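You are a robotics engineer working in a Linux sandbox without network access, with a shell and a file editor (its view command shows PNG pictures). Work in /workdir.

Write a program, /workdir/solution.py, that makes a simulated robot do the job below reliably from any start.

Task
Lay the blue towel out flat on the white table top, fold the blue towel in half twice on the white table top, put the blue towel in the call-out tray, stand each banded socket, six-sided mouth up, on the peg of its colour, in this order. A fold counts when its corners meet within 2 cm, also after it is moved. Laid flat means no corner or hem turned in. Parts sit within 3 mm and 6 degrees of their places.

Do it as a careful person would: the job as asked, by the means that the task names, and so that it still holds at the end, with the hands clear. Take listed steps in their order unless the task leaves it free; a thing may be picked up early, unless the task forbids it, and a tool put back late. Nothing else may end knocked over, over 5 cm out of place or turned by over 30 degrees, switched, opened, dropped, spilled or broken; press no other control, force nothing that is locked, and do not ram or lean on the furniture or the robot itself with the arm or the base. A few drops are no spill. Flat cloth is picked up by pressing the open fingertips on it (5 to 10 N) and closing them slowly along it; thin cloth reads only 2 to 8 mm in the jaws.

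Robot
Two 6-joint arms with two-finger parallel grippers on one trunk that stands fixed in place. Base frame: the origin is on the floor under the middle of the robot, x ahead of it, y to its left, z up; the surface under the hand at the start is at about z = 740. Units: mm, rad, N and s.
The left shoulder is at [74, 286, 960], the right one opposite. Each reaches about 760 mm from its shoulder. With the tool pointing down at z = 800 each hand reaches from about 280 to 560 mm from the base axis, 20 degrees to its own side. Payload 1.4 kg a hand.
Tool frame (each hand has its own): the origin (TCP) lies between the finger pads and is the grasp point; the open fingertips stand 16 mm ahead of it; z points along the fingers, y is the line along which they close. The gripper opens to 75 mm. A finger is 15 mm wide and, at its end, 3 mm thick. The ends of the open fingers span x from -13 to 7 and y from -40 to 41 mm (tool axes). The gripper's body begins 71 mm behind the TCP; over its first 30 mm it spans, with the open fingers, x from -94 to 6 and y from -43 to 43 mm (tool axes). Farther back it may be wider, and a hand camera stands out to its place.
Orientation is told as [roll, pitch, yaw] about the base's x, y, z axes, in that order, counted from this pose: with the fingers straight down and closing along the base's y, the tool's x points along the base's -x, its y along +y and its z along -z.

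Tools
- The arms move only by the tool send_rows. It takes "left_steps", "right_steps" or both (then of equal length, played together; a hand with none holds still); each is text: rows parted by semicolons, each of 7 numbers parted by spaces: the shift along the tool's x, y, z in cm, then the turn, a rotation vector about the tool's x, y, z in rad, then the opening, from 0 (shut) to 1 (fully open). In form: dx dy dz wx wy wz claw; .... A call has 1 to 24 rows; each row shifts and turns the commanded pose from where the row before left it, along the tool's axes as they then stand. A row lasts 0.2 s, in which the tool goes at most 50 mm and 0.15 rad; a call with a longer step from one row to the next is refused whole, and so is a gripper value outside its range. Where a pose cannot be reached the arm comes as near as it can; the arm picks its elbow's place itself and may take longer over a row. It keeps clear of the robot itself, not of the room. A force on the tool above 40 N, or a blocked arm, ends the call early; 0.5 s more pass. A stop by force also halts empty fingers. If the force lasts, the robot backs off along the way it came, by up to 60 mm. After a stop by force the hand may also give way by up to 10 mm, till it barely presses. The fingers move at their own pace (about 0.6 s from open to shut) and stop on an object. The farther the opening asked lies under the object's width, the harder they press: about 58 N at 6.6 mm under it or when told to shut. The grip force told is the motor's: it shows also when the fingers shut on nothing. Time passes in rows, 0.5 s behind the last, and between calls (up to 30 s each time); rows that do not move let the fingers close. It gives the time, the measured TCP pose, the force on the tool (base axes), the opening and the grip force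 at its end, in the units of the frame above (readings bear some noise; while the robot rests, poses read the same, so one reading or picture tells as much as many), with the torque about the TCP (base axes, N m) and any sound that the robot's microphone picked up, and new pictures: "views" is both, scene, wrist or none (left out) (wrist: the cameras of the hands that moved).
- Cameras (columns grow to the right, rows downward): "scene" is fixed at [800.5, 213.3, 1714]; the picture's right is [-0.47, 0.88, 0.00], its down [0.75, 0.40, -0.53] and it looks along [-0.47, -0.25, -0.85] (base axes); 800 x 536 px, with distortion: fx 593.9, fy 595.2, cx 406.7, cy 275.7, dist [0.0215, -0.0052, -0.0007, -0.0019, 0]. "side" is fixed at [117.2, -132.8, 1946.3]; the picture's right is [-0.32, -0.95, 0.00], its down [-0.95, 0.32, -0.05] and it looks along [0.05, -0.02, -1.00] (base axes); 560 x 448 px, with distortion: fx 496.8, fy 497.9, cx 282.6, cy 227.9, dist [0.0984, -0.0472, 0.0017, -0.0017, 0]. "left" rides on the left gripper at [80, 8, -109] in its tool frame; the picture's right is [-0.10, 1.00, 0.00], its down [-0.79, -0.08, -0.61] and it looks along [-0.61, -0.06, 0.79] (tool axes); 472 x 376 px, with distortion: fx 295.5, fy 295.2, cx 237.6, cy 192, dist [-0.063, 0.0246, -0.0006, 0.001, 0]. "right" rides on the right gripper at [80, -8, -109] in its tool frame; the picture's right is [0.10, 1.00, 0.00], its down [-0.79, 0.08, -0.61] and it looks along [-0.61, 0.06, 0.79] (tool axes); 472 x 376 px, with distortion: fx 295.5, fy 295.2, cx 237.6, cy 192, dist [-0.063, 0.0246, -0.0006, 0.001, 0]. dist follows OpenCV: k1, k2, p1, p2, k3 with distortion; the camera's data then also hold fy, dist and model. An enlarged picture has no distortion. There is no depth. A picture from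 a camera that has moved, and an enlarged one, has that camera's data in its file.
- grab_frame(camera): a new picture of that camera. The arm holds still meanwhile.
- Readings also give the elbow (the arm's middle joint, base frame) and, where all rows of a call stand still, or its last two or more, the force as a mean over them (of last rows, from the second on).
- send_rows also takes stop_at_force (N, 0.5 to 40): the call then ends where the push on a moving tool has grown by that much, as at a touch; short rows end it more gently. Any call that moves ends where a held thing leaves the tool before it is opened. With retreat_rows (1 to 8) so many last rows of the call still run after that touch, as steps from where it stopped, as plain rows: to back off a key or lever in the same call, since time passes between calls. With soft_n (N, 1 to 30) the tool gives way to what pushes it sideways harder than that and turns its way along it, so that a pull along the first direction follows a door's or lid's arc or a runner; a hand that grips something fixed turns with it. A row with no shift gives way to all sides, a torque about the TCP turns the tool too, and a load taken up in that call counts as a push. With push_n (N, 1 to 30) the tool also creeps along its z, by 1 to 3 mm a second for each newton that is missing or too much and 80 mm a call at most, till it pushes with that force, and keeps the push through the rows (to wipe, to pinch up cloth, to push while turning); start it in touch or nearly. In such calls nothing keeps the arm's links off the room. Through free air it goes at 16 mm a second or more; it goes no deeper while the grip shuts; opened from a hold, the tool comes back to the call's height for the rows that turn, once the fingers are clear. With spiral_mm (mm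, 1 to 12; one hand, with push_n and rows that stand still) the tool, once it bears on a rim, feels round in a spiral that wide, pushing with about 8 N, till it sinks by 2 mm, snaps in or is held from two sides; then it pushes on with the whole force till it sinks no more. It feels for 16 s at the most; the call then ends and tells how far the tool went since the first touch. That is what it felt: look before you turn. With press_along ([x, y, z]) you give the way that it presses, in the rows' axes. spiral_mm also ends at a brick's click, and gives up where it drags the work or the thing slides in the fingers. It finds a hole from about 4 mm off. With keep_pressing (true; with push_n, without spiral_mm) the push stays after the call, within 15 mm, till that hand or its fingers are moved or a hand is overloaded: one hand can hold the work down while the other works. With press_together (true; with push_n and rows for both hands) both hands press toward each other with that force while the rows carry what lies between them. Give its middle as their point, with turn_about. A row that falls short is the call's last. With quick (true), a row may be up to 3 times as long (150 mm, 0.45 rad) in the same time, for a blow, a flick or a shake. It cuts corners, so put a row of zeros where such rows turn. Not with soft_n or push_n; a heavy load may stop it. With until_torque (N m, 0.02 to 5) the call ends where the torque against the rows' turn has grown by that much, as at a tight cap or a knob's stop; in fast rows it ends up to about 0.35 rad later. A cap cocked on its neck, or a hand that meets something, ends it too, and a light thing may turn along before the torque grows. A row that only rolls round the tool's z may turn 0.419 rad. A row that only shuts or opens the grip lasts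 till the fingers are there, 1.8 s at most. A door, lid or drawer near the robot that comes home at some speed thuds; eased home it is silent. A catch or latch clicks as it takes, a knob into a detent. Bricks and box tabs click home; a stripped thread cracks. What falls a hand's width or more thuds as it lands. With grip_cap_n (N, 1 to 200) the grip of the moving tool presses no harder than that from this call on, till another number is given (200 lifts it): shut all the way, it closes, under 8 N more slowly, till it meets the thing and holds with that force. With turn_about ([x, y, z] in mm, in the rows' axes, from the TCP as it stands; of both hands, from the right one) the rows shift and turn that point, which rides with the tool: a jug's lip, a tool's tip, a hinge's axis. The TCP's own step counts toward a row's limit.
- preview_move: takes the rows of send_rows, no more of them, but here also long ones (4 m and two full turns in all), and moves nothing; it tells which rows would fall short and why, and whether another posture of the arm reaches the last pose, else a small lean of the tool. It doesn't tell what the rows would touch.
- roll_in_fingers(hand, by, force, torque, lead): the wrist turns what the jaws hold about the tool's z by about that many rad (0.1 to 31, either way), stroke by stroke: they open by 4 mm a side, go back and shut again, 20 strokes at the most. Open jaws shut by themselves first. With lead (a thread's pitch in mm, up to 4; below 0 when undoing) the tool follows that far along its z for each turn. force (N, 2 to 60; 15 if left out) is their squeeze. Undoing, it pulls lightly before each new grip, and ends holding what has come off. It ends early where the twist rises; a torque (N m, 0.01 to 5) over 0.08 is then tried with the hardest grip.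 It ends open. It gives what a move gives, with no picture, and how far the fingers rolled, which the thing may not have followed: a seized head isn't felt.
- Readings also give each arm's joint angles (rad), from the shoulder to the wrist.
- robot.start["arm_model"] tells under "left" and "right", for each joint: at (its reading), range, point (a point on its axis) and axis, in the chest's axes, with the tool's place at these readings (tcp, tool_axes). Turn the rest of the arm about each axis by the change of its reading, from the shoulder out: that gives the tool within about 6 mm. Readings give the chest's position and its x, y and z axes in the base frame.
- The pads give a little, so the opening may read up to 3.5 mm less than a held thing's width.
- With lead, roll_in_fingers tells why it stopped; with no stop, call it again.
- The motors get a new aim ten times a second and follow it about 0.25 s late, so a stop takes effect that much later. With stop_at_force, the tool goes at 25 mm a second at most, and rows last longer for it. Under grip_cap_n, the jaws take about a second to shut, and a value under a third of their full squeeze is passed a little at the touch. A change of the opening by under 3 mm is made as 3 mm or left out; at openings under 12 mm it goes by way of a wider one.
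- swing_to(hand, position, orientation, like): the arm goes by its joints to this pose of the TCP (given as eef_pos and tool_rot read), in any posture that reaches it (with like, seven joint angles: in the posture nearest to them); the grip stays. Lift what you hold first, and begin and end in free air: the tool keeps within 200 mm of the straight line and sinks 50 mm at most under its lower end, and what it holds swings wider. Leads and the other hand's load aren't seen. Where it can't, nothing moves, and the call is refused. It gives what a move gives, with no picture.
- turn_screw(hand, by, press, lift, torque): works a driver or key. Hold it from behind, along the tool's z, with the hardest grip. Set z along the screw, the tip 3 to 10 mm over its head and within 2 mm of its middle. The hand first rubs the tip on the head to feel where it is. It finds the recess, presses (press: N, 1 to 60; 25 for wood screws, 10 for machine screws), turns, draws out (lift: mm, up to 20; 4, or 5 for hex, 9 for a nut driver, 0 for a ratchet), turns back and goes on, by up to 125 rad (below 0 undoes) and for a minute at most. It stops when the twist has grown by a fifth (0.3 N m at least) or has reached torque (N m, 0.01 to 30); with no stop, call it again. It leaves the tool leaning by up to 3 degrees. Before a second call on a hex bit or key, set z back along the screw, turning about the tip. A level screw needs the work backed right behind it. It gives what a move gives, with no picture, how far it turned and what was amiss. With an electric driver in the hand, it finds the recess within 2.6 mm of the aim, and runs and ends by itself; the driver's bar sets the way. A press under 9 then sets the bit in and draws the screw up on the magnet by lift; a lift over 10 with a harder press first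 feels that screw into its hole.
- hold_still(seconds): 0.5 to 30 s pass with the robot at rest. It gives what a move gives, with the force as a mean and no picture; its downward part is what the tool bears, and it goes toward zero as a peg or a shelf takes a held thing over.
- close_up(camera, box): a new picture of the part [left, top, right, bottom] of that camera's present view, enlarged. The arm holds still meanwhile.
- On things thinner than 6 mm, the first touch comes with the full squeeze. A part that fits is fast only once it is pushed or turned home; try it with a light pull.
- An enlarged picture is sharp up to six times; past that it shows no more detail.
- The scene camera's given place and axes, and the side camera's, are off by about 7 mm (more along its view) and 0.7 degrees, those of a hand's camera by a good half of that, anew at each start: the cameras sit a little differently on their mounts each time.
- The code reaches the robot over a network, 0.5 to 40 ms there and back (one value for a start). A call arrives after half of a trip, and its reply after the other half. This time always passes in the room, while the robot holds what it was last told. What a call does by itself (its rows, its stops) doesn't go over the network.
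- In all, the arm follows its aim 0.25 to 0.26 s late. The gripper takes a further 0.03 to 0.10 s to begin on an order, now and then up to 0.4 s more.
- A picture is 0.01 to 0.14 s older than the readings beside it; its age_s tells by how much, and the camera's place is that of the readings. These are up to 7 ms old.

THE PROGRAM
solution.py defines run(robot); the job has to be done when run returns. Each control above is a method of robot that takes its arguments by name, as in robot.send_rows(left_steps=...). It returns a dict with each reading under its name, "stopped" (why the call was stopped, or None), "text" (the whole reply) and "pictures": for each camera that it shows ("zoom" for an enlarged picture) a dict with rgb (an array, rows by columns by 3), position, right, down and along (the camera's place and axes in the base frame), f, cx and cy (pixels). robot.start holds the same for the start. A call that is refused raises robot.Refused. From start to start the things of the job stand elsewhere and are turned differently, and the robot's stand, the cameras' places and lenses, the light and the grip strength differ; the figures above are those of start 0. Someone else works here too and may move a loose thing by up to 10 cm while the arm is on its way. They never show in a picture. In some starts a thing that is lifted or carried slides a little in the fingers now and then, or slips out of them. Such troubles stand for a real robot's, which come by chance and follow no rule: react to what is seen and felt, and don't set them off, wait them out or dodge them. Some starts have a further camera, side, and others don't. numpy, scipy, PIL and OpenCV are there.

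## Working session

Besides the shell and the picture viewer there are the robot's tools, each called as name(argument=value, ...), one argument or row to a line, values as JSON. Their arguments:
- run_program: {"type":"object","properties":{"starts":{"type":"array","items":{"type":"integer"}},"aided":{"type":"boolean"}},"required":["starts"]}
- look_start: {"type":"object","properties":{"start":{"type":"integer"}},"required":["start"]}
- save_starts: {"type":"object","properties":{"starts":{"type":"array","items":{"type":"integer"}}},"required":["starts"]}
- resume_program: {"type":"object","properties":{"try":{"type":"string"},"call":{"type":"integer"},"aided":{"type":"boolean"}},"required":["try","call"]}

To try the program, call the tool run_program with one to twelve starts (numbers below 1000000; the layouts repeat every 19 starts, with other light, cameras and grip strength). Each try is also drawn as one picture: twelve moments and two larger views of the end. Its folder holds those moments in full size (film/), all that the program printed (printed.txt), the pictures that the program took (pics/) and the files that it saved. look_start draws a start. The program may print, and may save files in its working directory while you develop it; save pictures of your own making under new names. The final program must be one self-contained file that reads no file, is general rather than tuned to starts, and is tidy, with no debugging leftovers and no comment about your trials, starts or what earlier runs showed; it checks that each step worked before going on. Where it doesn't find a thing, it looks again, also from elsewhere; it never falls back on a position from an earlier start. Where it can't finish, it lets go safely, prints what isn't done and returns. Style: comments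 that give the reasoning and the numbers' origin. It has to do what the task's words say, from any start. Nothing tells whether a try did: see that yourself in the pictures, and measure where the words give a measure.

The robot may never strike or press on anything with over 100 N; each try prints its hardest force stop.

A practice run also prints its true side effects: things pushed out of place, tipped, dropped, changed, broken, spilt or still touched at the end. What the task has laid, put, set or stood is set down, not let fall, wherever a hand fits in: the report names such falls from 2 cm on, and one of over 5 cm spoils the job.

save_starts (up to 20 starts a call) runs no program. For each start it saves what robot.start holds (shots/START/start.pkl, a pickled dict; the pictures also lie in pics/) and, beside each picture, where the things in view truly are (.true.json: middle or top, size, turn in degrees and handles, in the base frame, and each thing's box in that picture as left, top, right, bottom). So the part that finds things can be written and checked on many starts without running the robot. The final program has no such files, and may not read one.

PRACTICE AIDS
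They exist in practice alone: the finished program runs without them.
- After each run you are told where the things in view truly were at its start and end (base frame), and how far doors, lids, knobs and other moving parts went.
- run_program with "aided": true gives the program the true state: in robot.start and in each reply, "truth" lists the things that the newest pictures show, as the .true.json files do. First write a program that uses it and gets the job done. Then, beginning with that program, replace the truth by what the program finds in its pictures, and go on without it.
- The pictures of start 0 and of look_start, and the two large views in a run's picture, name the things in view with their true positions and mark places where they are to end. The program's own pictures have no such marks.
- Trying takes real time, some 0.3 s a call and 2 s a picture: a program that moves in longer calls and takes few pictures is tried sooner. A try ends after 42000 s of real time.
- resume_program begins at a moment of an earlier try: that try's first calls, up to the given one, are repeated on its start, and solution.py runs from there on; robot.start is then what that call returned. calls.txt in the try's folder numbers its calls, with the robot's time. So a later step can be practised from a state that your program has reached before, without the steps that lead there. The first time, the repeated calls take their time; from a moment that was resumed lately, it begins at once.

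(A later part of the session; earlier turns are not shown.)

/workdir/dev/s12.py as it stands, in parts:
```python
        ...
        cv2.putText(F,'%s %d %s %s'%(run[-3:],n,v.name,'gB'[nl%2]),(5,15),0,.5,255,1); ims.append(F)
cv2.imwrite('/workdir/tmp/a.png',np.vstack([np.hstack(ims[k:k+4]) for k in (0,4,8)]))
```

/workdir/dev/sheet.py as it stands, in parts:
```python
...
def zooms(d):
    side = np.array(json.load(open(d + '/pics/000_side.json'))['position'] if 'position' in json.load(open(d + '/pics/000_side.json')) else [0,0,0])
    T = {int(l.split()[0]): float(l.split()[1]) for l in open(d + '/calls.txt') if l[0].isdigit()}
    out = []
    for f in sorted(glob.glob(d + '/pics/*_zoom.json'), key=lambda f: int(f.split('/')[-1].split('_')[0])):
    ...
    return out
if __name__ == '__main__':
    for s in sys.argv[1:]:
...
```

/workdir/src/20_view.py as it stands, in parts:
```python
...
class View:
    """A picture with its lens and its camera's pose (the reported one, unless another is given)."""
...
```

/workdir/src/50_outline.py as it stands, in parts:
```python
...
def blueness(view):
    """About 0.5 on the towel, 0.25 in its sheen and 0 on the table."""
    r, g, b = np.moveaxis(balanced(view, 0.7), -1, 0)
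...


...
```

View /workdir/tmp/sheet304.png

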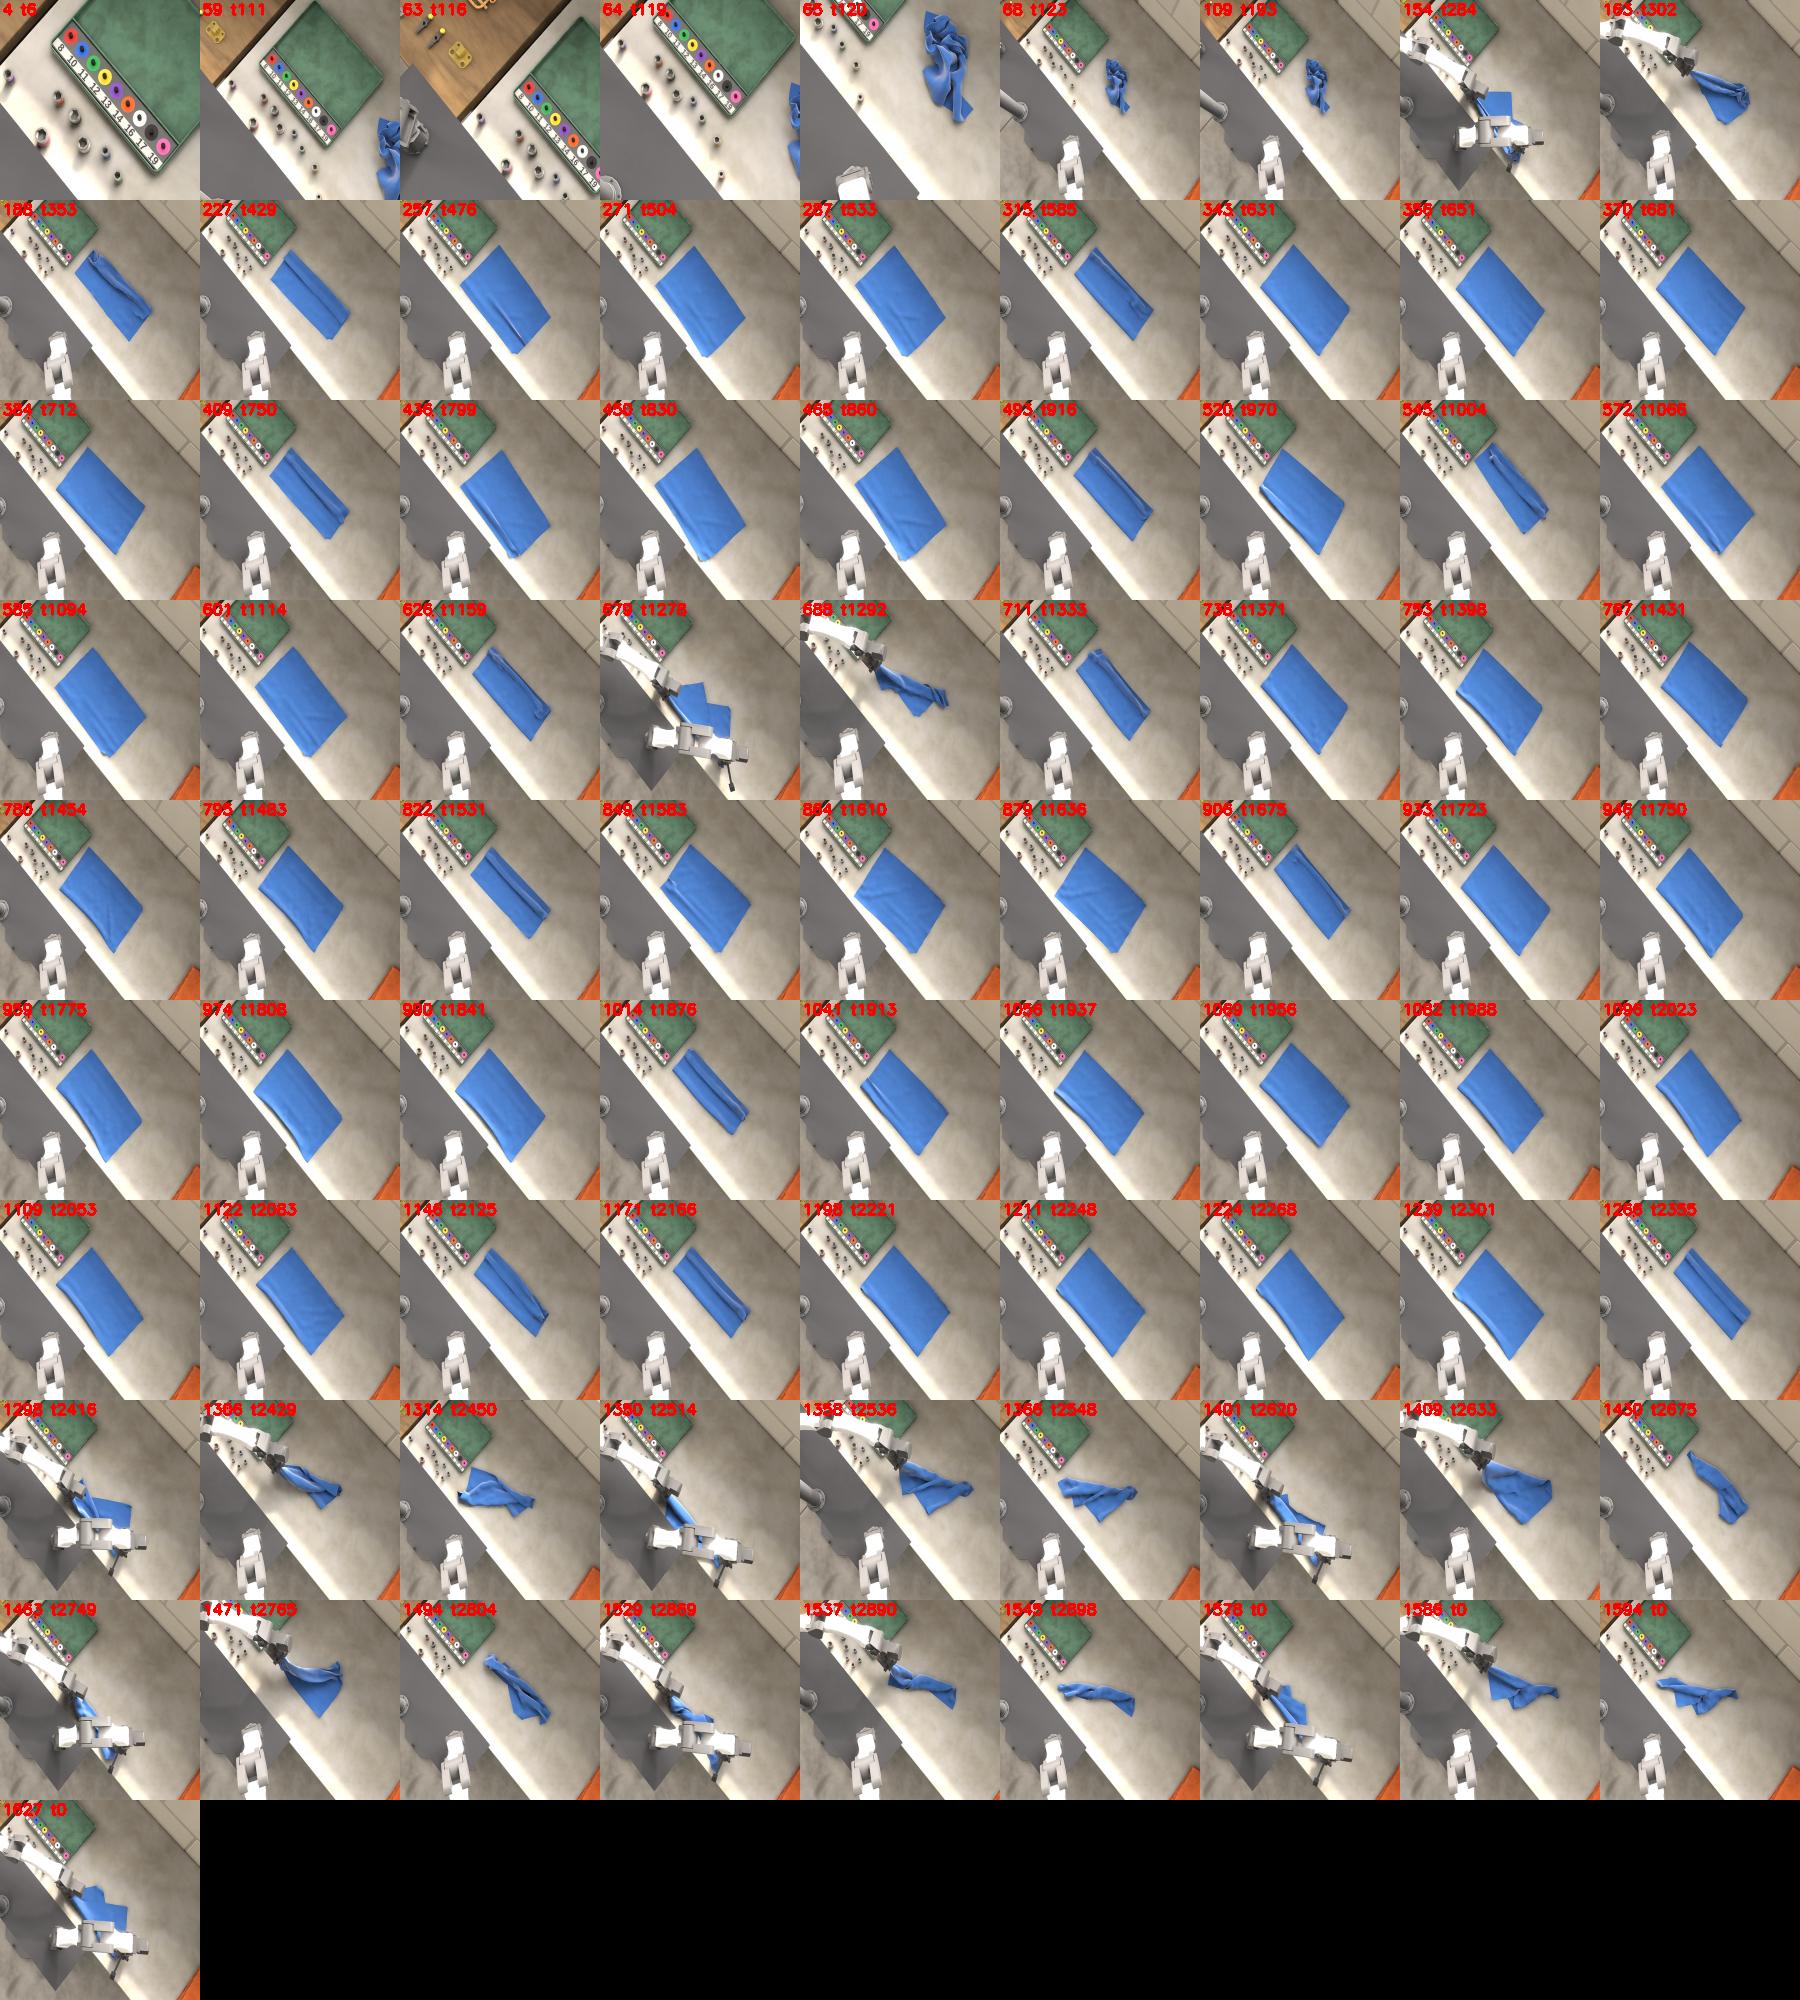

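View /workdir/tmp/sheet306.png

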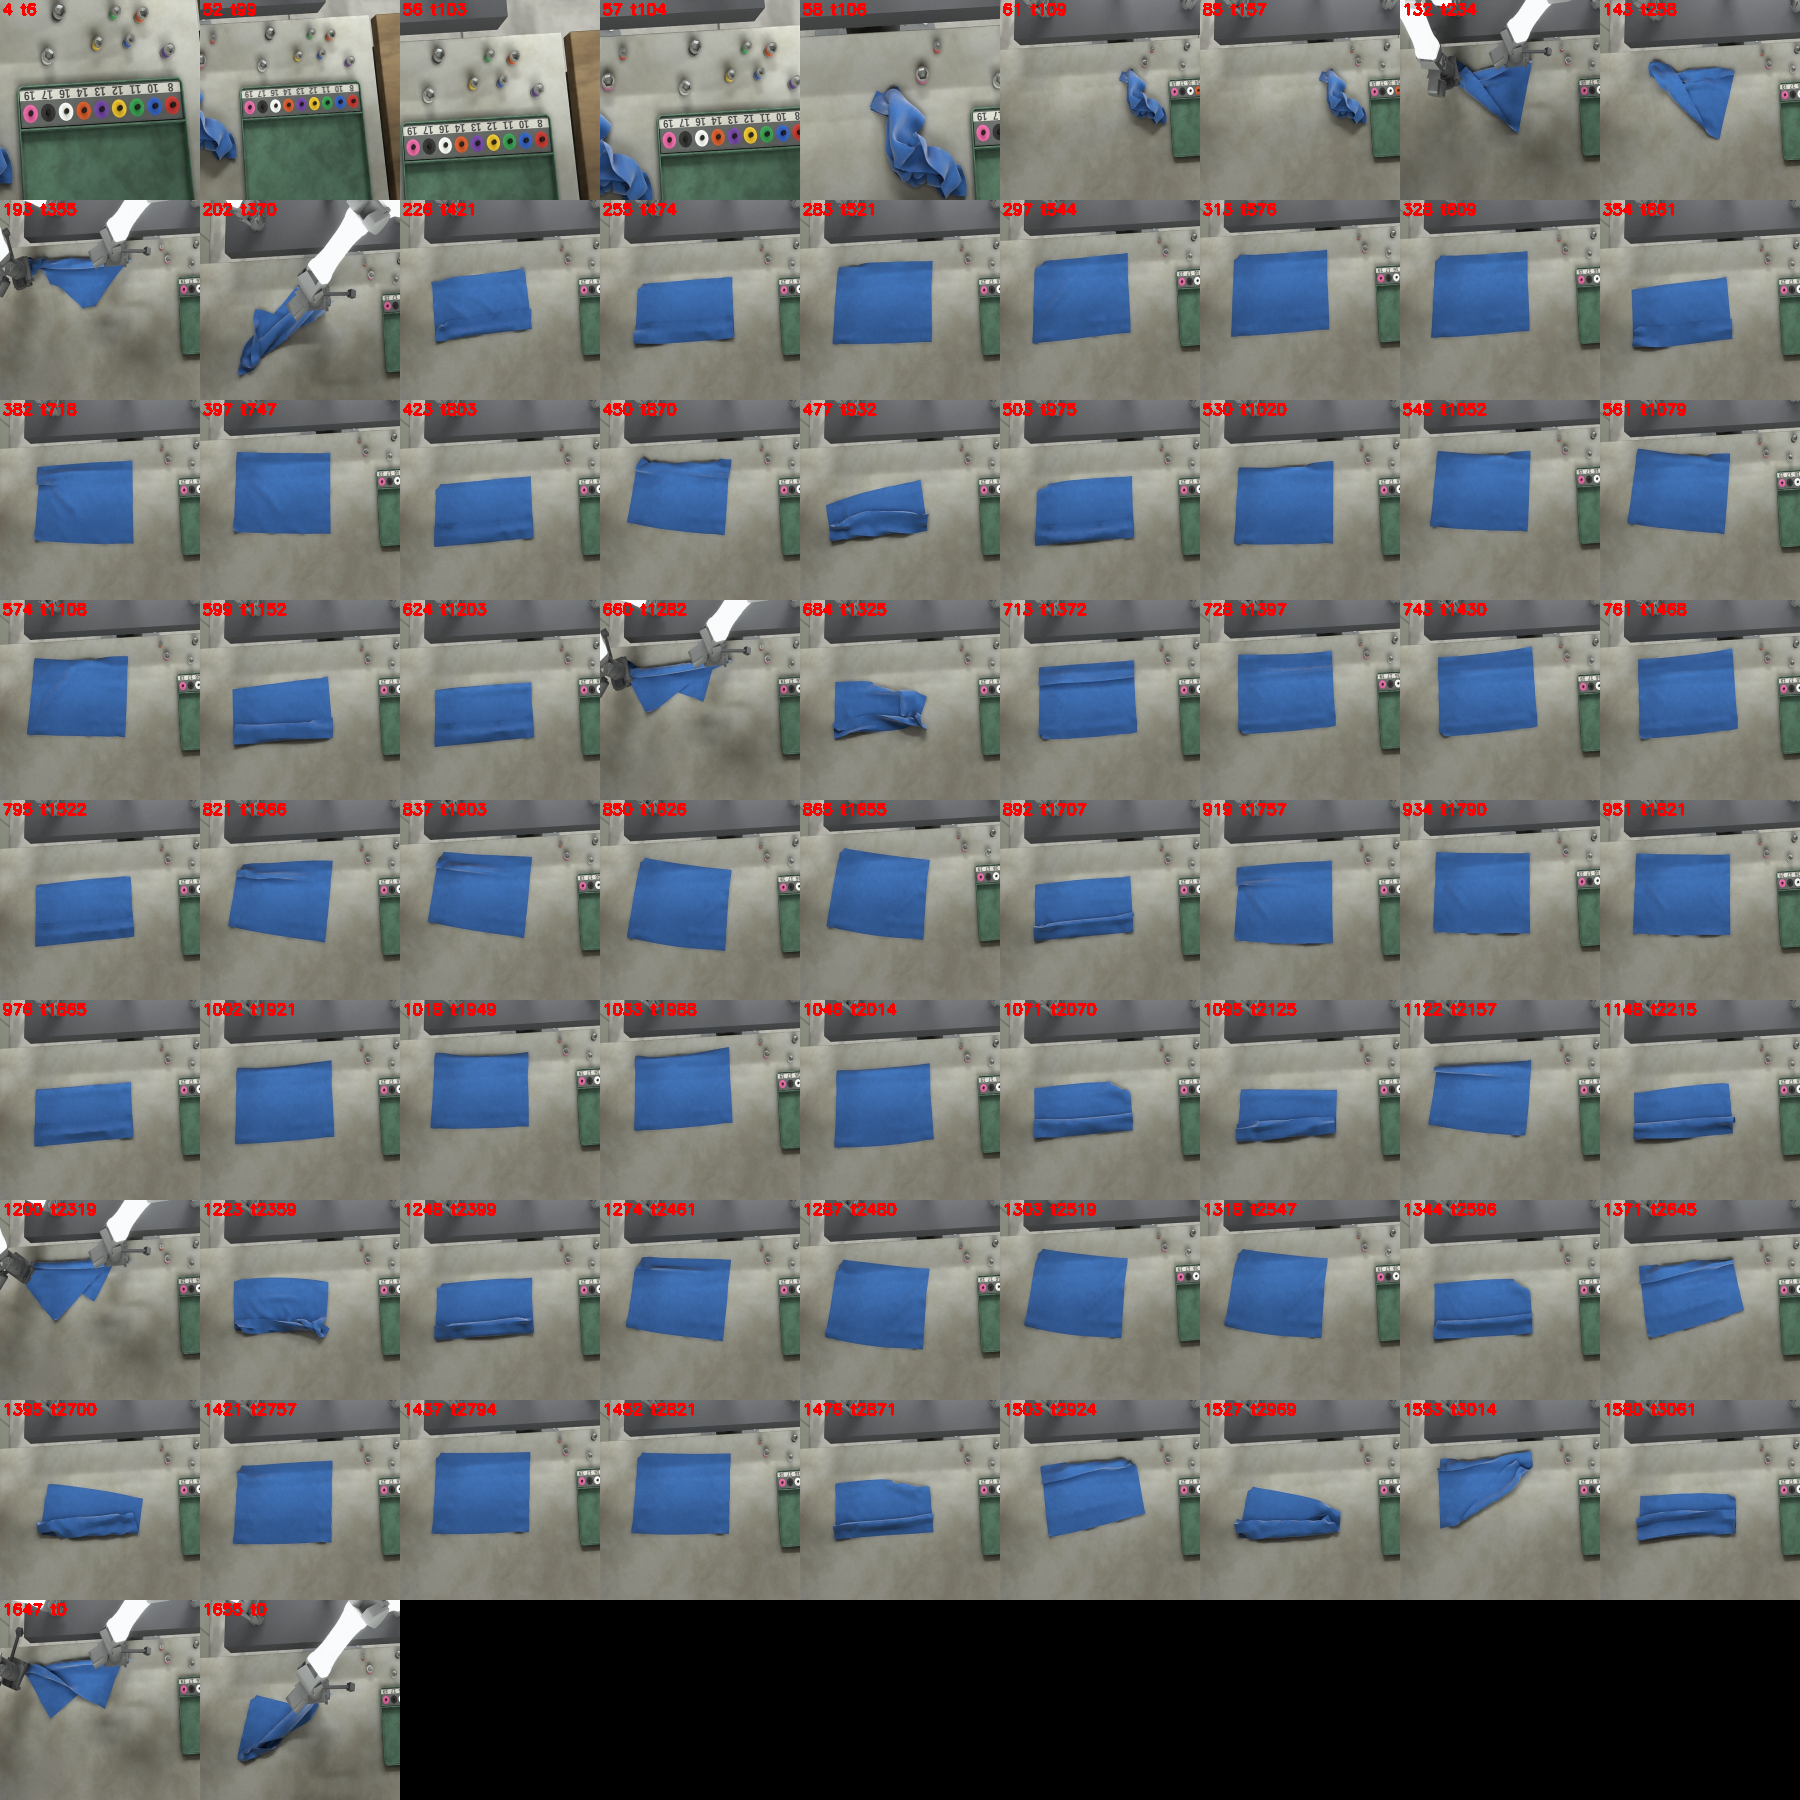

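View /workdir/tmp/sheet308.png

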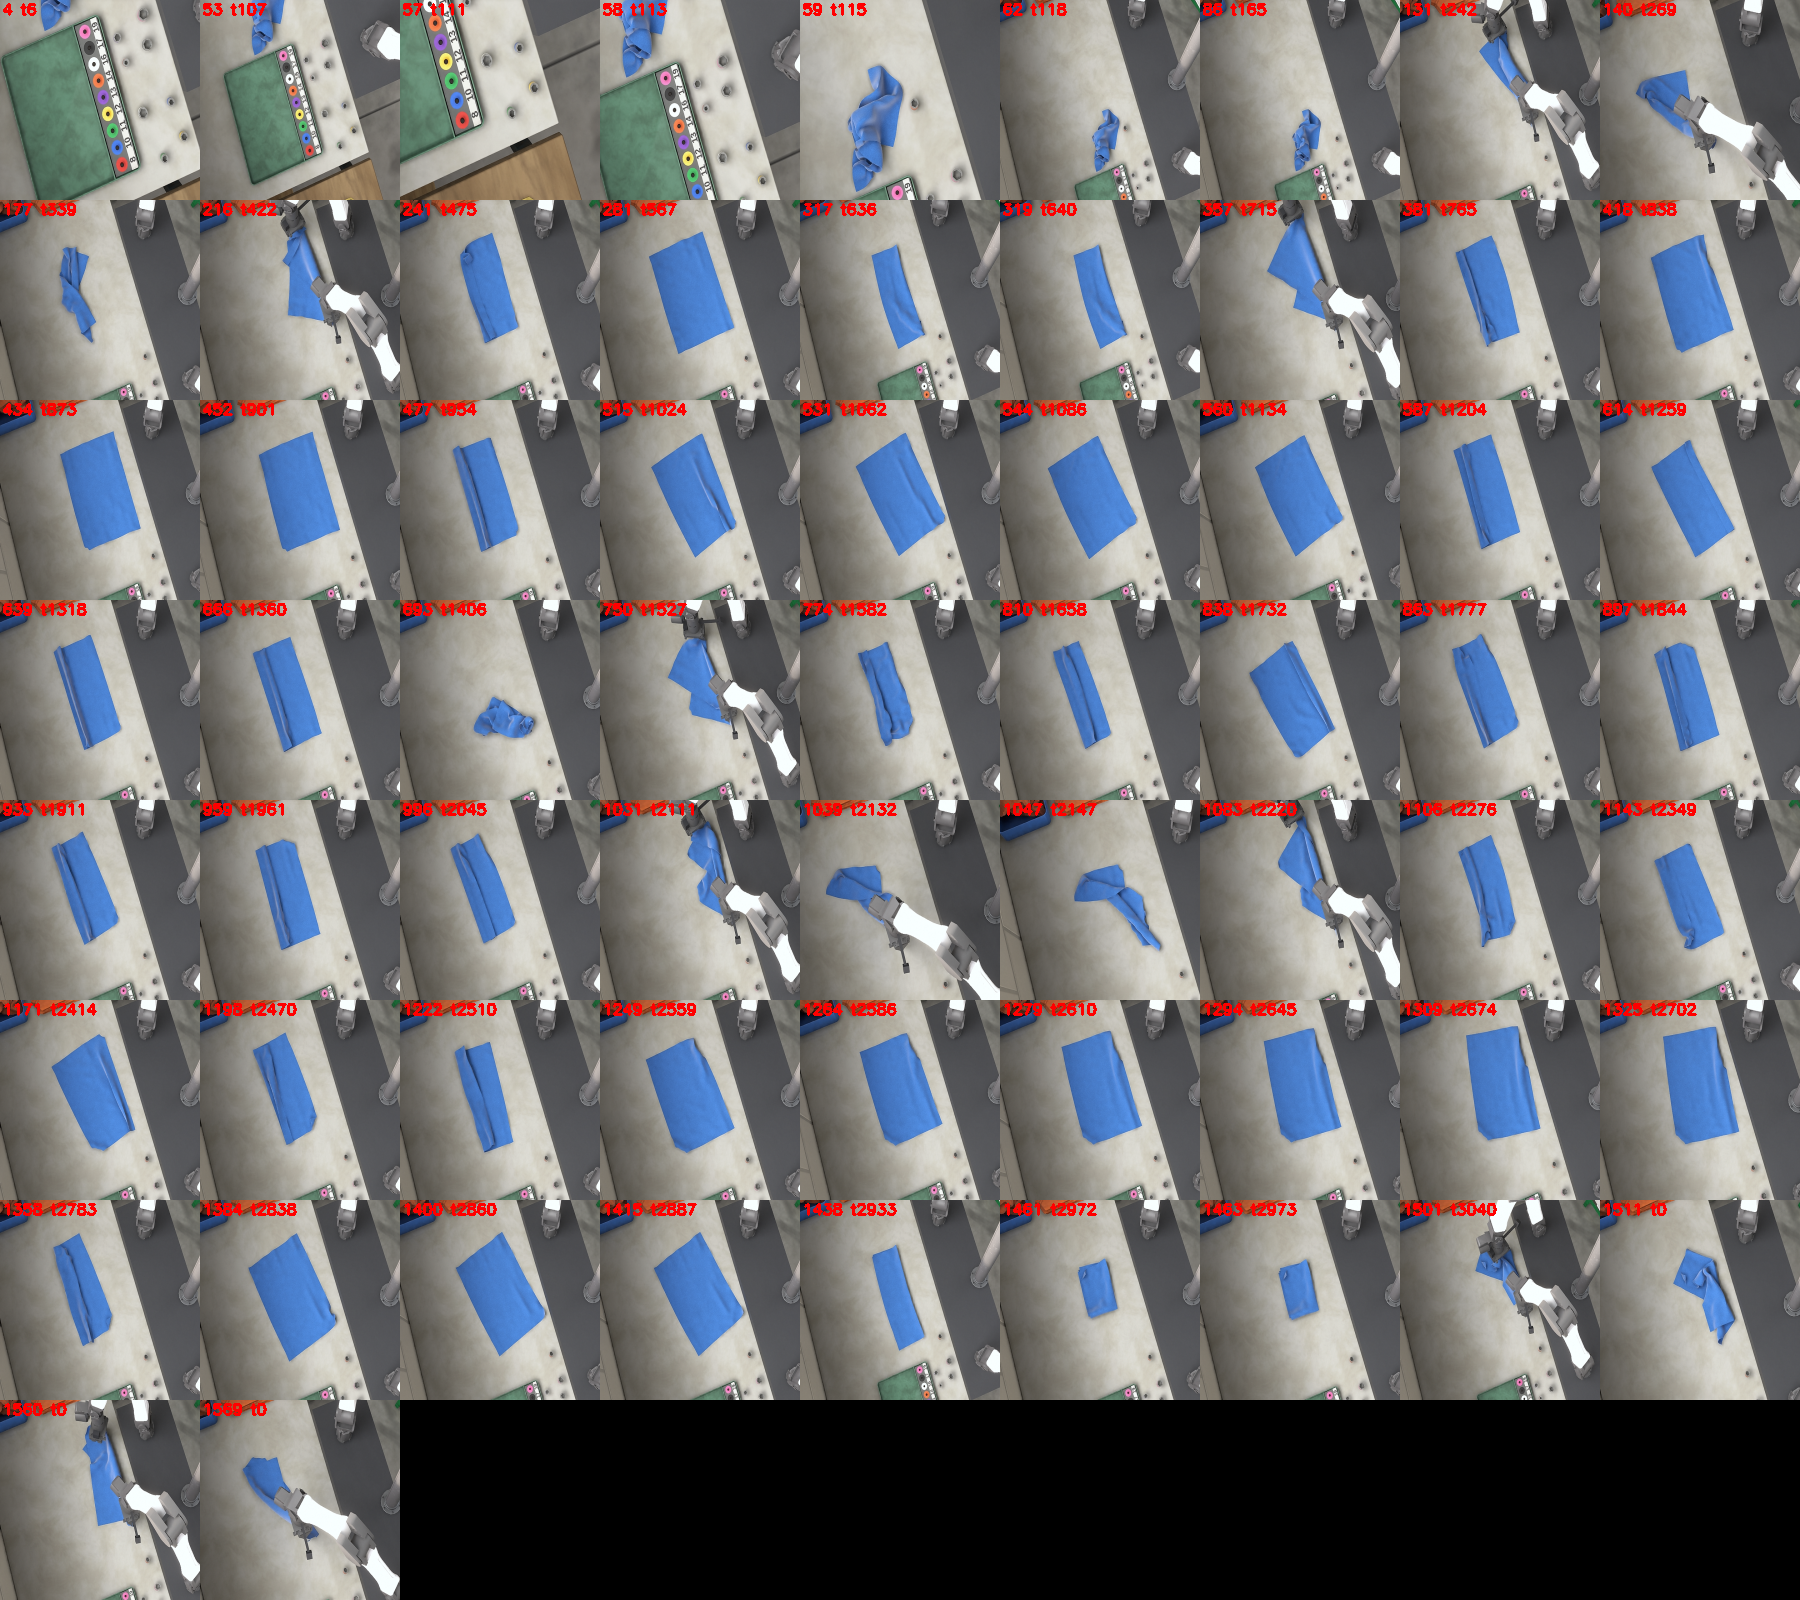

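View /workdir/tmp/sheet311.png

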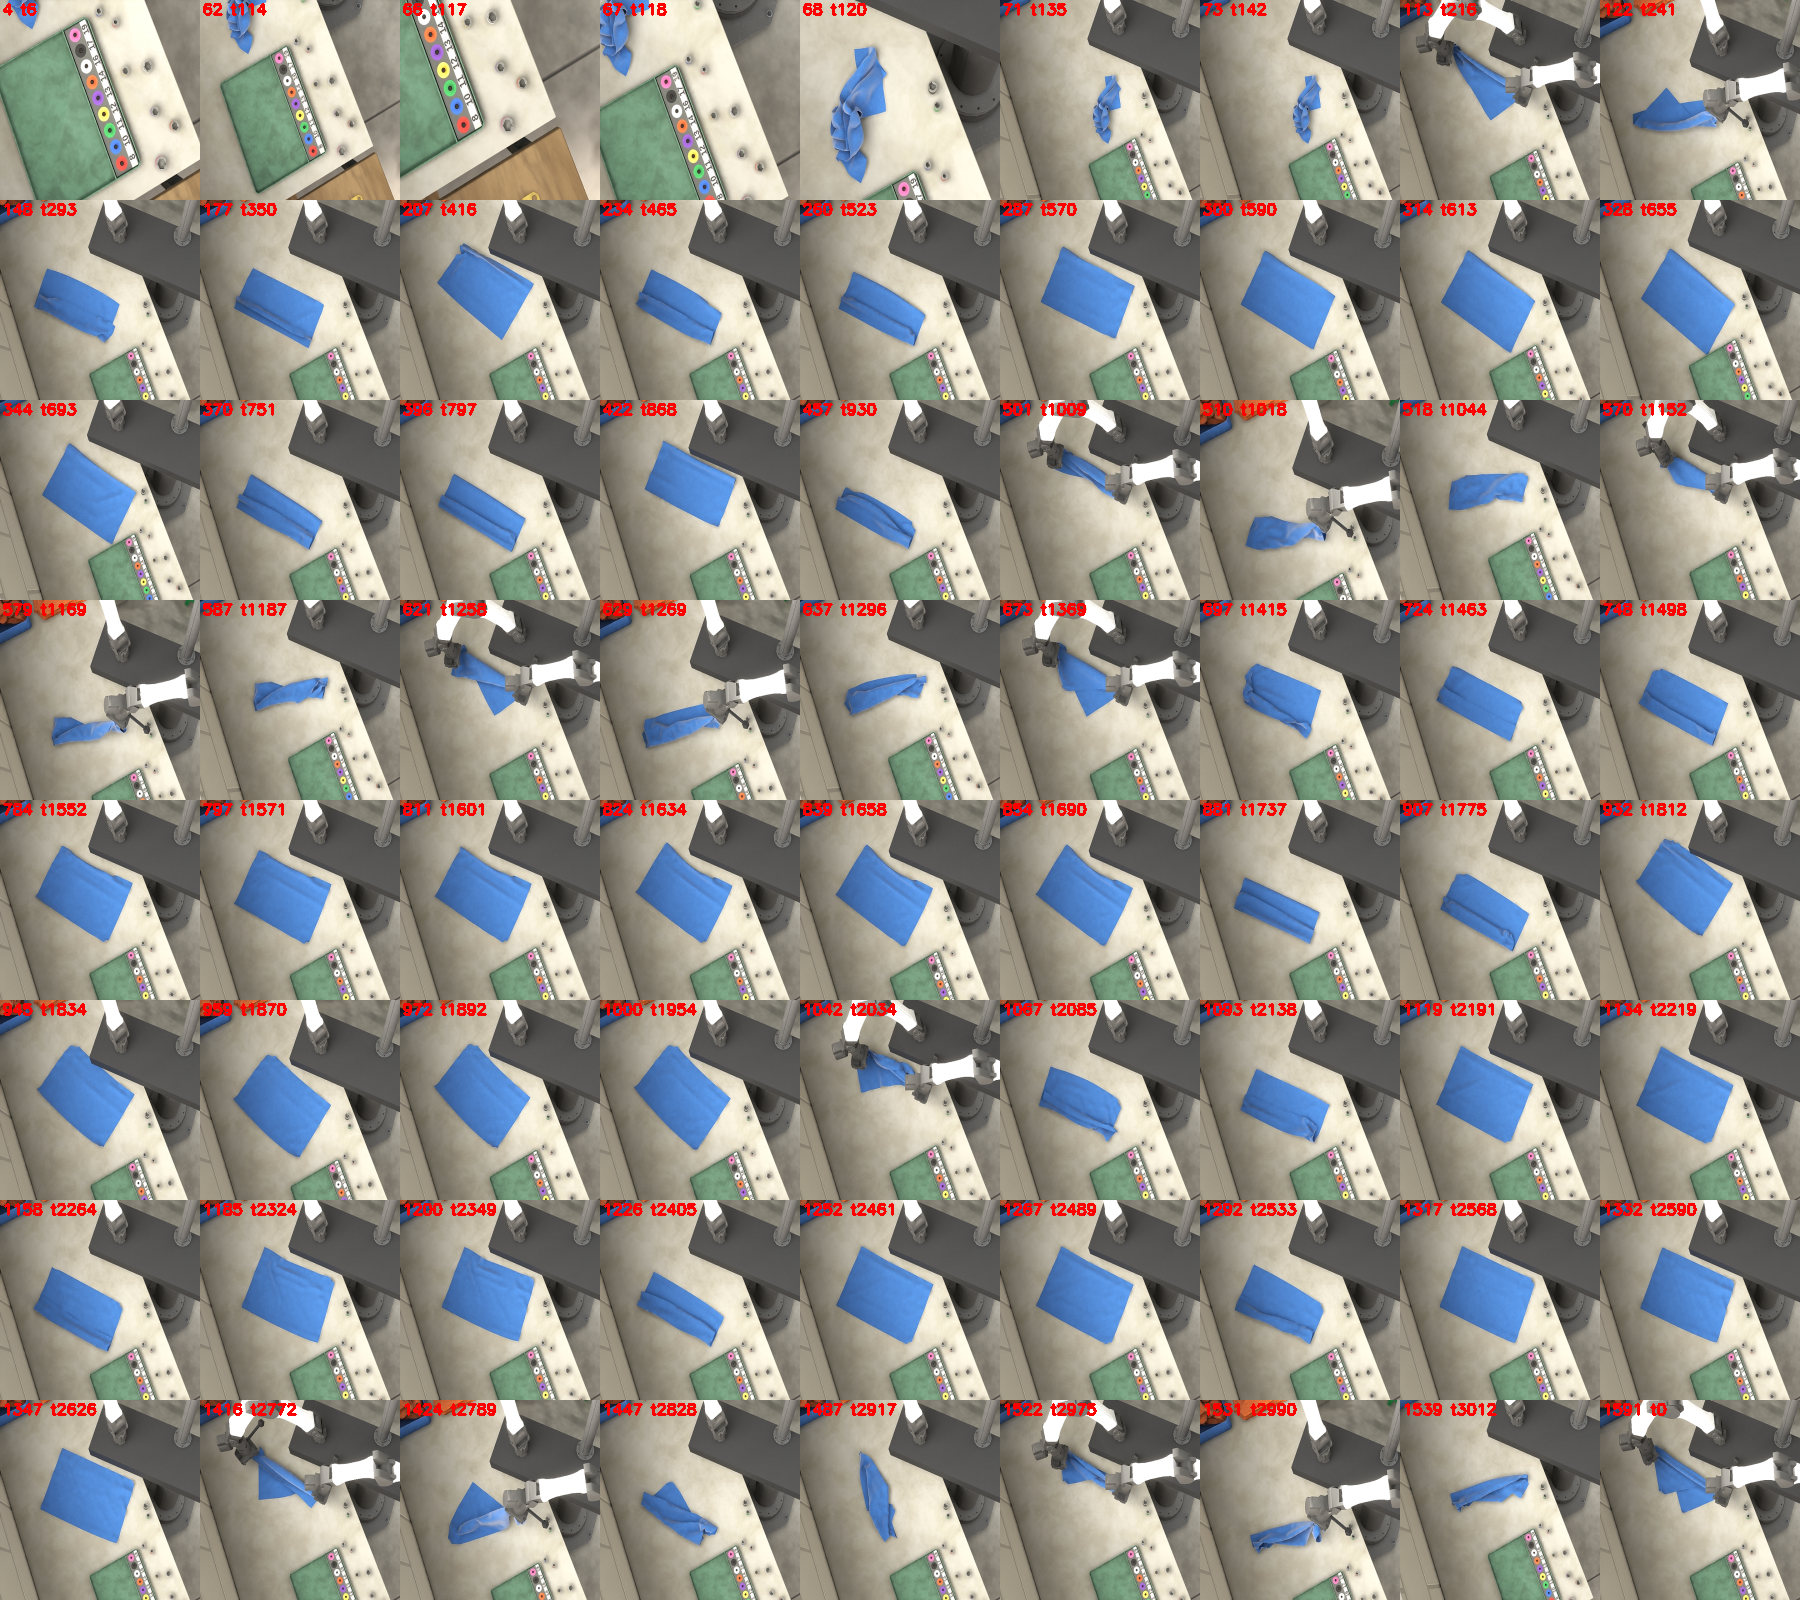

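```bash
cd /workdir/dev; cat > z1.py <<'EOF'
from off import *
from sheet import zooms
from multiprocessing import Pool
def view_of(f):
    j = json.load(open(f[:-4] + '.json')); j['rgb'] = cv2.imread(f)[..., ::-1].copy()
    return View(j, np.array(j['position'], float), np.array([j['right'], j['down'], j['along']], float).T)
def blue_middle(v):
    b = blueness(v) > 0.2
    lab, n = ndimage.label(ndimage.binary_opening(b, iterations=3))
    if not n: return None
    k = np.argmax(np.bincount(lab.ravel())[1:]) + 1
    if (lab == k).sum() < 3000: return None
    r, c = ndimage.center_of_mass(lab == k); ys, xs = np.nonzero(lab == k)
    return c, r, xs.min(), xs.max(), ys.min(), ys.max()
def last_tiles(s, N=6):
    tiles = []
    for n, t, f in zooms('/workdir/runs/159_start%d' % s)[::-1]:
        v = view_of(f); m = blue_middle(v)
        if m is None: continue
        im = cv2.imread(f); H, W = im.shape[:2]
        if m[2] < 3 or m[4] < 3 or m[3] > W - 4 or m[5] > H - 4: continue
        h = int(max(m[3] - m[2], m[5] - m[4]) * 0.56); cx, cy = (m[2] + m[3]) / 2, (m[4] + m[5]) / 2
        im = cv2.resize(cv2.getRectSubPix(im, (2 * h, 2 * h), (cx, cy)), (400, 400), interpolation=cv2.INTER_CUBIC)
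        cv2.putText(im, '%d:%d' % (s, n), (2, 14), 0, 0.5, (0, 0, 255), 2); tiles.append(im)
        if len(tiles) == N: break
    return np.hstack(tiles[::-1])
if __name__ == '__main__':
    with Pool(4) as p: rows = p.starmap(last_tiles, [(int(a), 5) for a in sys.argv[1:]])
    cv2.imwrite('/workdir/tmp/a.png', np.vstack(rows))
EOF
sed -n '/^class View/,/^def /p' ../src/20_view.py | head -40; python3 z1.py 300 305 302 303; sed -n 1,172p ../src/50_outline.py; sed -n '/def lay_inward/,$p' ../src/62_lay.py
```

```text
class View:
    """A picture with its lens and its camera's pose (the reported one, unless another is given)."""

    def __init__(self, picture, p=None, R=None):
        self.picture = picture
        self.rgb = picture['rgb']
        self.size = np.array(self.rgb.shape[1::-1])
        self.focal = np.array([picture['f'], picture.get('fy', picture['f'])])
        self.centre = np.array([picture['cx'], picture['cy']])
        self.lens = np.asarray(picture.get('dist', np.zeros(5)), float)
        if R is None:
            p = np.array(picture['position'], float)
            R = Rotation.from_matrix(np.stack([picture[k] for k in ('right', 'down', 'along')], 1)).as_matrix()
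        self.p, self.R = p, R

    def moved(self, step, about):
        """The same picture as if taken from a pose shifted by step[:3] and turned by step[3:]."""
        Q = rot(step[3:])
        return View(self.picture, about + Q @ (self.p - about) + step[:3], Q @ self.R)

    def pixels(self, points):
        d = (np.asarray(points, float) - self.p) @ self.R
        z = np.maximum(d[..., 2], 1.0)
        x, y = d[..., 0] / z, d[..., 1] / z
        if self.lens.any():
            k1, k2, p1, p2, _ = self.lens
            r2 = np.minimum(x * x + y * y, 1.5)  # the polynomial folds back far outside the picture
            k = 1 + k1 * r2 + k2 * r2 * r2
            x, y = x * k + 2 * p1 * x * y + p2 * (r2 + 2 * x * x), y * k + p1 * (r2 + 2 * y * y) + 2 * p2 * x * y
        return np.stack([x, y], -1) * self.focal + self.centre

    def shows(self, points, border=0):
        uv = self.pixels(points)
        return ((uv >= border) & (uv <= self.size - 1 - border)).all(-1)

    def sample(self, points, image=None):
        """The image's values (colours, unless another image is given) at points; NaN outside."""
        uv = self.pixels(points).astype(np.float32)
        count = uv.size // 2
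        grid = np.pad(uv.reshape(-1, 2), ((0, 1000 - count % 1000), (0, 0))).reshape(-1, 1000, 2)  # remap wants a picture's shape


# ----------------------------------------------------------------------------------------------
# The towel's outline on the table
# ----------------------------------------------------------------------------------------------

TOWEL_LONG, TOWEL_SHORT = 432.0, 294.0  # measured on the flat towel
TOWEL_DIAGONAL = np.hypot(TOWEL_LONG, TOWEL_SHORT)
TOWEL_AREA = TOWEL_LONG * TOWEL_SHORT
CLOTH_Z = TABLE_Z + 2.0
WALES_APART = 6.4  # the weave's diagonal ribs, measured along either hem


def balanced(view, blur):
    """The picture's logarithm, without the colour cast that its grey parts show."""
    light = np.log(cv2.GaussianBlur(view.rgb.astype(np.float32), (0, 0), blur) + 6)
    cast = light - light[..., 2:]
    grey = (np.abs(cast) < [0.35, 0.2, 1]).all(-1) & (light[..., 1] > np.log(50))
    return light - np.median(cast[grey], 0) if grey.any() else light


def blueness(view):
    """About 0.5 on the towel, 0.25 in its sheen and 0 on the table."""
    r, g, b = np.moveaxis(balanced(view, 0.7), -1, 0)
    return np.minimum(0.55 * (b - r), 1.2 * (b - g))


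class Corner:
    """A bend of the outline, with the ways that its sides run. `trust` tells how much it looks like a true corner."""

    def __init__(self, point, sides, trust):
        self.point, self.sides, self.trust = point, sides, trust


class Outline:
    """The blue patch nearest to a place, as one view shows it on the table. Gaps narrower than `bridge` are filled."""

    def __init__(self, view, near, half, tray, least_area=8000.0, bridge=1):
        self.view = view
        self.plan = Plan(at_height(near, CLOTH_Z), half, 1.0)
        points = self.plan.points()
        values = view.sample(points, blueness(view))
        blue = cv2.morphologyEx(np.uint8((np.nan_to_num(values) > 0.17) & ~tray(points)), cv2.MORPH_OPEN, np.ones((3, 3), np.uint8))
        blue = cv2.morphologyEx(blue, cv2.MORPH_CLOSE, cv2.getStructuringElement(cv2.MORPH_ELLIPSE, (bridge, bridge)))
        patches = [c[:, 0] for c in cv2.findContours(blue, cv2.RETR_EXTERNAL, cv2.CHAIN_APPROX_NONE)[0]
                   if cv2.contourArea(c) > least_area]
        self.found = bool(patches)
        if not self.found:
            return
        patch = min(patches, key=lambda c: dist(self.plan.place(c), near).min())
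        self.mask = cv2.fillPoly(np.zeros_like(blue), [patch], 1)
        self.depths = cv2.distanceTransform(np.pad(self.mask, 1), cv2.DIST_L2, 5)[1:-1, 1:-1]
        self.area = float(self.mask.sum())
        rim = self.plan.place(patch)
        length = np.r_[0, np.cumsum(dist(rim, np.roll(rim, -1, 0)))]
        closed = np.vstack([rim, rim[:1]])
        self.rim = np.stack([np.interp(np.arange(0, length[-1], 1.05), length, c) for c in closed.T], 1)  # about 1 mm apart
        self.middle = self.plan.place(np.argwhere(self.mask).mean(0)[::-1])

    def depth(self, points):
        """How far inside the outline the points lie."""
        cells = self.plan.cells(points)
        return ndimage.map_coordinates(self.depths, [cells[..., 1], cells[..., 0]], order=1)

    def extreme(self, direction):
        return self.rim[(self.rim @ direction).argmax()]

    def corners(self, jutting=True):
        """The points that jut out, or else the notches. A true corner is a sharp right angle between
        straight hems; the end of a fold seldom is."""
        rim = ndimage.gaussian_filter1d(self.rim, 1.0, axis=0, mode='wrap')
        before, after = np.roll(rim, 22, 0) - rim, np.roll(rim, -22, 0) - rim
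        angle = np.arccos(np.clip((before * after).sum(1) / np.linalg.norm(before, axis=1) / np.linalg.norm(after, axis=1), -1, 1))
        tips = np.flatnonzero((angle == ndimage.minimum_filter1d(angle, 35, mode='wrap')) & (angle < 2.5)
                              & ((self.depth(rim + (before + after) / 3) > 0.5) == jutting))
        corners = []
        for tip in tips:
            lines = [rim[(tip + way * np.arange(5, 36)) % len(rim)] for way in (-1, 1)]
            sides = [unit(line[-8:].mean(0) - line[:8].mean(0)) for line in lines]
            bow = sum(np.cross(line - line.mean(0), side)[:, 2].std() for line, side in zip(lines, sides))
            along = np.linalg.lstsq(np.stack([sides[0], -sides[1]], 1), lines[1].mean(0) - lines[0].mean(0), rcond=None)[0]
            apex = lines[0].mean(0) + along[0] * sides[0]
            blunt = dist(apex, self.rim).min()
            skew = np.degrees(np.arcsin(np.clip(sides[0] @ sides[1], -1, 1)))
            trust = 1 / (1 + (skew / 14) ** 2 + (bow / 1.5) ** 2 + (blunt / 4) ** 2)
            corners.append(Corner(apex if blunt < 4 else rim[tip], sides, trust))
        return corners

    def dark_lines(self, start, way, along, across):
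        """A strip of points, and how much each looks like a thin dark line that runs along the strip."""
        points = start + along[:, None, None] * way + across[:, None] * np.cross(UP, way)
        light = np.log(10 + np.nan_to_num(self.view.sample(points))[..., 2])
        return points, ndimage.gaussian_filter(light, (2.5, 1.5), order=(0, 2))

    def runs_under(self, corner, held):
        """Whether the hem from a corner toward a held one passes under another. Where two hems cross,
        the outline has a notch, from which only the upper one runs on as a line."""
        def strength(notch, way):
            strips = (self.dark_lines(notch, rot(turn * UP) @ way, np.arange(10.0, 70), np.arange(-12.0, 13))[1] for turn in np.arange(-0.2, 0.21, 0.025))
            return max(strip[:, 8:-8].mean(0).max() for strip in strips)

        for notch in self.corners(jutting=False):
            back = unit(corner - notch.point)
            other, own = sorted(notch.sides, key=lambda side: side @ back)
            if own @ back > 0.95 and back @ unit(at_height(corner - held, 0)) > 0.9 and dist(notch.point, held) > 110:
                log('notch', fmt(notch.point), '%.4f %.4f' % (strength(notch.point, -own), strength(notch.point, -other)))
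                return strength(notch.point, -other) > strength(notch.point, -own)
        return False

    def hem_evidence(self, corner, held):
        """The share of the way from a corner to a held one along which a hem can be followed.

        A hem shows as the outline, or as a thin dark line where it lies on cloth; under cloth it does not show.
        """
        along, across = np.arange(0, dist(held, corner) - 110), np.arange(-60.0, 61)  # the grip crumples the rest
        points, line = self.dark_lines(corner, unit(at_height(held - corner, 0)), along, across)
        depth = self.depth(points)
        grain = np.median(np.abs(line[depth > 5])) + 1e-6 if (depth > 5).any() else 1.0
        shown = np.where(depth > 5, np.clip(line / grain / 3 - 0.7, 0, 1), depth > 0)
        best = np.where(np.abs(across) < 8, 0.0, -np.inf)
        for row in shown[:len(shown) // 4 * 4].reshape(-1, 4, len(across)).mean(1):  # the path may veer by 2 mm in 4
            best = row + ndimage.grey_dilation(best, structure=-0.12 * np.abs(np.arange(-2, 3)))
        return best.max() / (len(along) // 4)

    def sharpest_line(self, place, reach=100, inset=17, percent=99.3):
        """The steepest change of brightness, as a share a millimetre, near a place but farther in than hems may lie.
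        Smooth cloth gives 0.01 to 0.02, the edge of a flap 0.04 or more."""
        points = self.plan.points()
        slope = ndimage.gaussian_gradient_magnitude(np.log(10 + np.nan_to_num(self.view.sample(points))[..., 2]), 1.5)
        return np.percentile(np.r_[0, slope[(self.depths > inset) & (dist(points, place) < reach)]], percent)

    def roughness(self, hem):
        """How fast the brightness changes along a row of points, about 1 mm apart, just to the left of them. It peaks on a ridge."""
        points = hem + np.arange(12, 40)[:, None, None] * np.cross(UP, unit(hem[-1] - hem[0]))
        slope = ndimage.gaussian_filter(np.log(10 + np.nan_to_num(self.view.sample(points))).mean(-1), 2, order=(0, 1))
        return ndimage.gaussian_filter1d((np.abs(slope) * (self.depth(points) > 7)).mean(0), 13, mode='constant')

    def twill(self, along):
        """Which face is up: above zero if the weave's ribs run from near left to far right, below if the other way.
        Only the sign of the fine detail counts, so that gleaming wrinkles do not drown it."""
        box = self.rectangle(along)
        along, (u, v) = unit(box[1] - box[0]), np.mgrid[20:TOWEL_LONG - 20, 20:TOWEL_SHORT - 20]
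        points = box[0] + u[..., None] * along + v[..., None] * np.cross(UP, along)
        light = np.log(10 + np.nan_to_num(self.view.sample(points)).mean(-1))
        detail = np.sign(ndimage.gaussian_filter(light, 0.8) - ndimage.gaussian_filter(light, 1.3)) * (self.depth(points) > 15)
        one, other = (np.abs(ndimage.gaussian_filter(detail * np.exp(2j * np.pi * across / WALES_APART), 20)) for across in (u - v, u + v))
        return np.log((np.mean(one ** 2) + 1e-9) / (np.mean(other ** 2) + 1e-9))

    def rectangle(self, along):
        """Where the hems of a four-sided outline meet. The first side runs nearest to `along`, and the
        third corner lies to the left of it."""
        box = at_height(cv2.boxPoints(cv2.minAreaRect(self.rim[:, :2].astype(np.float32))), CLOTH_Z)
        if np.cross(box[1] - box[0], box[2] - box[1])[2] < 0:
            box = box[::-1]
        box = np.roll(box, -np.argmax([unit(b - a) @ along for a, b in zip(box, np.roll(box, -1, 0))]), 0)
        corners = []
        for k, corner in enumerate(box):
            ways = unit(box[k - 1] - corner), unit(box[(k + 1) % 4] - corner)
            u, v = ((self.rim - corner) @ way for way in ways)
            hems = u[(v > 20) & (v < 75) & (u < v)], v[(u > 20) & (u < 75) & (v < u)]
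            corners.append(corner + sum(way * (np.median(hem) if len(hem) else 0) for way, hem in zip(ways, hems)))
        return np.array(corners)

    def pinch_spot(self, near, R, opening, inset, free):
        """The spot nearest to a point where both fingertips stand `inset` inside the cloth, or None."""
        spots = Plan(at_height(near, CLOTH_Z), 100, 2.0).points().reshape(-1, 3)
        half = R[:, 1] * (opening + 3) / 2  # a fingertip is 3 mm thick and 15 wide
        wide = np.cross(R[:, 1], UP) * 7.5
        spots = spots[np.minimum.reduce([self.depth(spots + k * half + j * wide) for k in (-1, 0, 1) for j in (-1, 1)]) >= inset]
        behind = -R[:, 2] * 35 / -R[2, 2]  # where the fingers pass the height of a socket
        spots = spots[np.all([free(spots + k * half + j * behind) for k in (-1, 1) for j in (0, 1)], 0)]
        return spots[dist(spots, near).argmin()] if len(spots) else None
    def lay_inward(self, span):
        """Draws the towel toward the robot. The hem hangs over the pinch's ridge like a flap; sinking
        a little backward at the end turns it forward, under the leading fingertips."""
        first = self.lane.depth
        last = max(first - 290, 90)  # the near hem ends 90 mm nearer than this
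        touch = first - last - 190  # the rest of the way lays the hanging length down
        way = [(first, DROP + 40), (first, DROP + 18), (first - touch, DROP - 30), (last + 40, 62), (last, 50)]
        if not self.carry(self.hem_poses(span, way), speed=130):
            return False
        snap(self, 'over')
        down = self.hem_poses(span, [(last + 15, SET_DOWN)])
        for hand, [(tip, R)] in down.items():  # the leading fingertip goes a little lower, so that it surely draws the hem
            lean = self.rig.least_lean(hand, [tip, tip - 50 * self.lane.out], yaw_of(R))
            down[hand] = [(tip, R if lean is None else trailing(aim(yaw_of(R), lean), -self.lane.out, 0.07))]
        if not self.carry(down, speed=SLOW):
            return False
        snap(self, 'down')
        # The fingertips press on the cloth and open, the trailing ones at rest; then they wipe the ridge flat.
        opening = PINCH_OPENING + 8
        self.rig.set_jaws(HANDS, [0] * 8, **self.pressing(HANDS, WIPE_FORCE + 0.5))
        self.wipe([(opening / 16, 0, opening * k / 8) for k in range(1, 9)] + [(5, 1.5, opening)] * 8)
        self.middle = self.lane.place(TOWEL_SHORT / 2, span / 2)
        return True
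```

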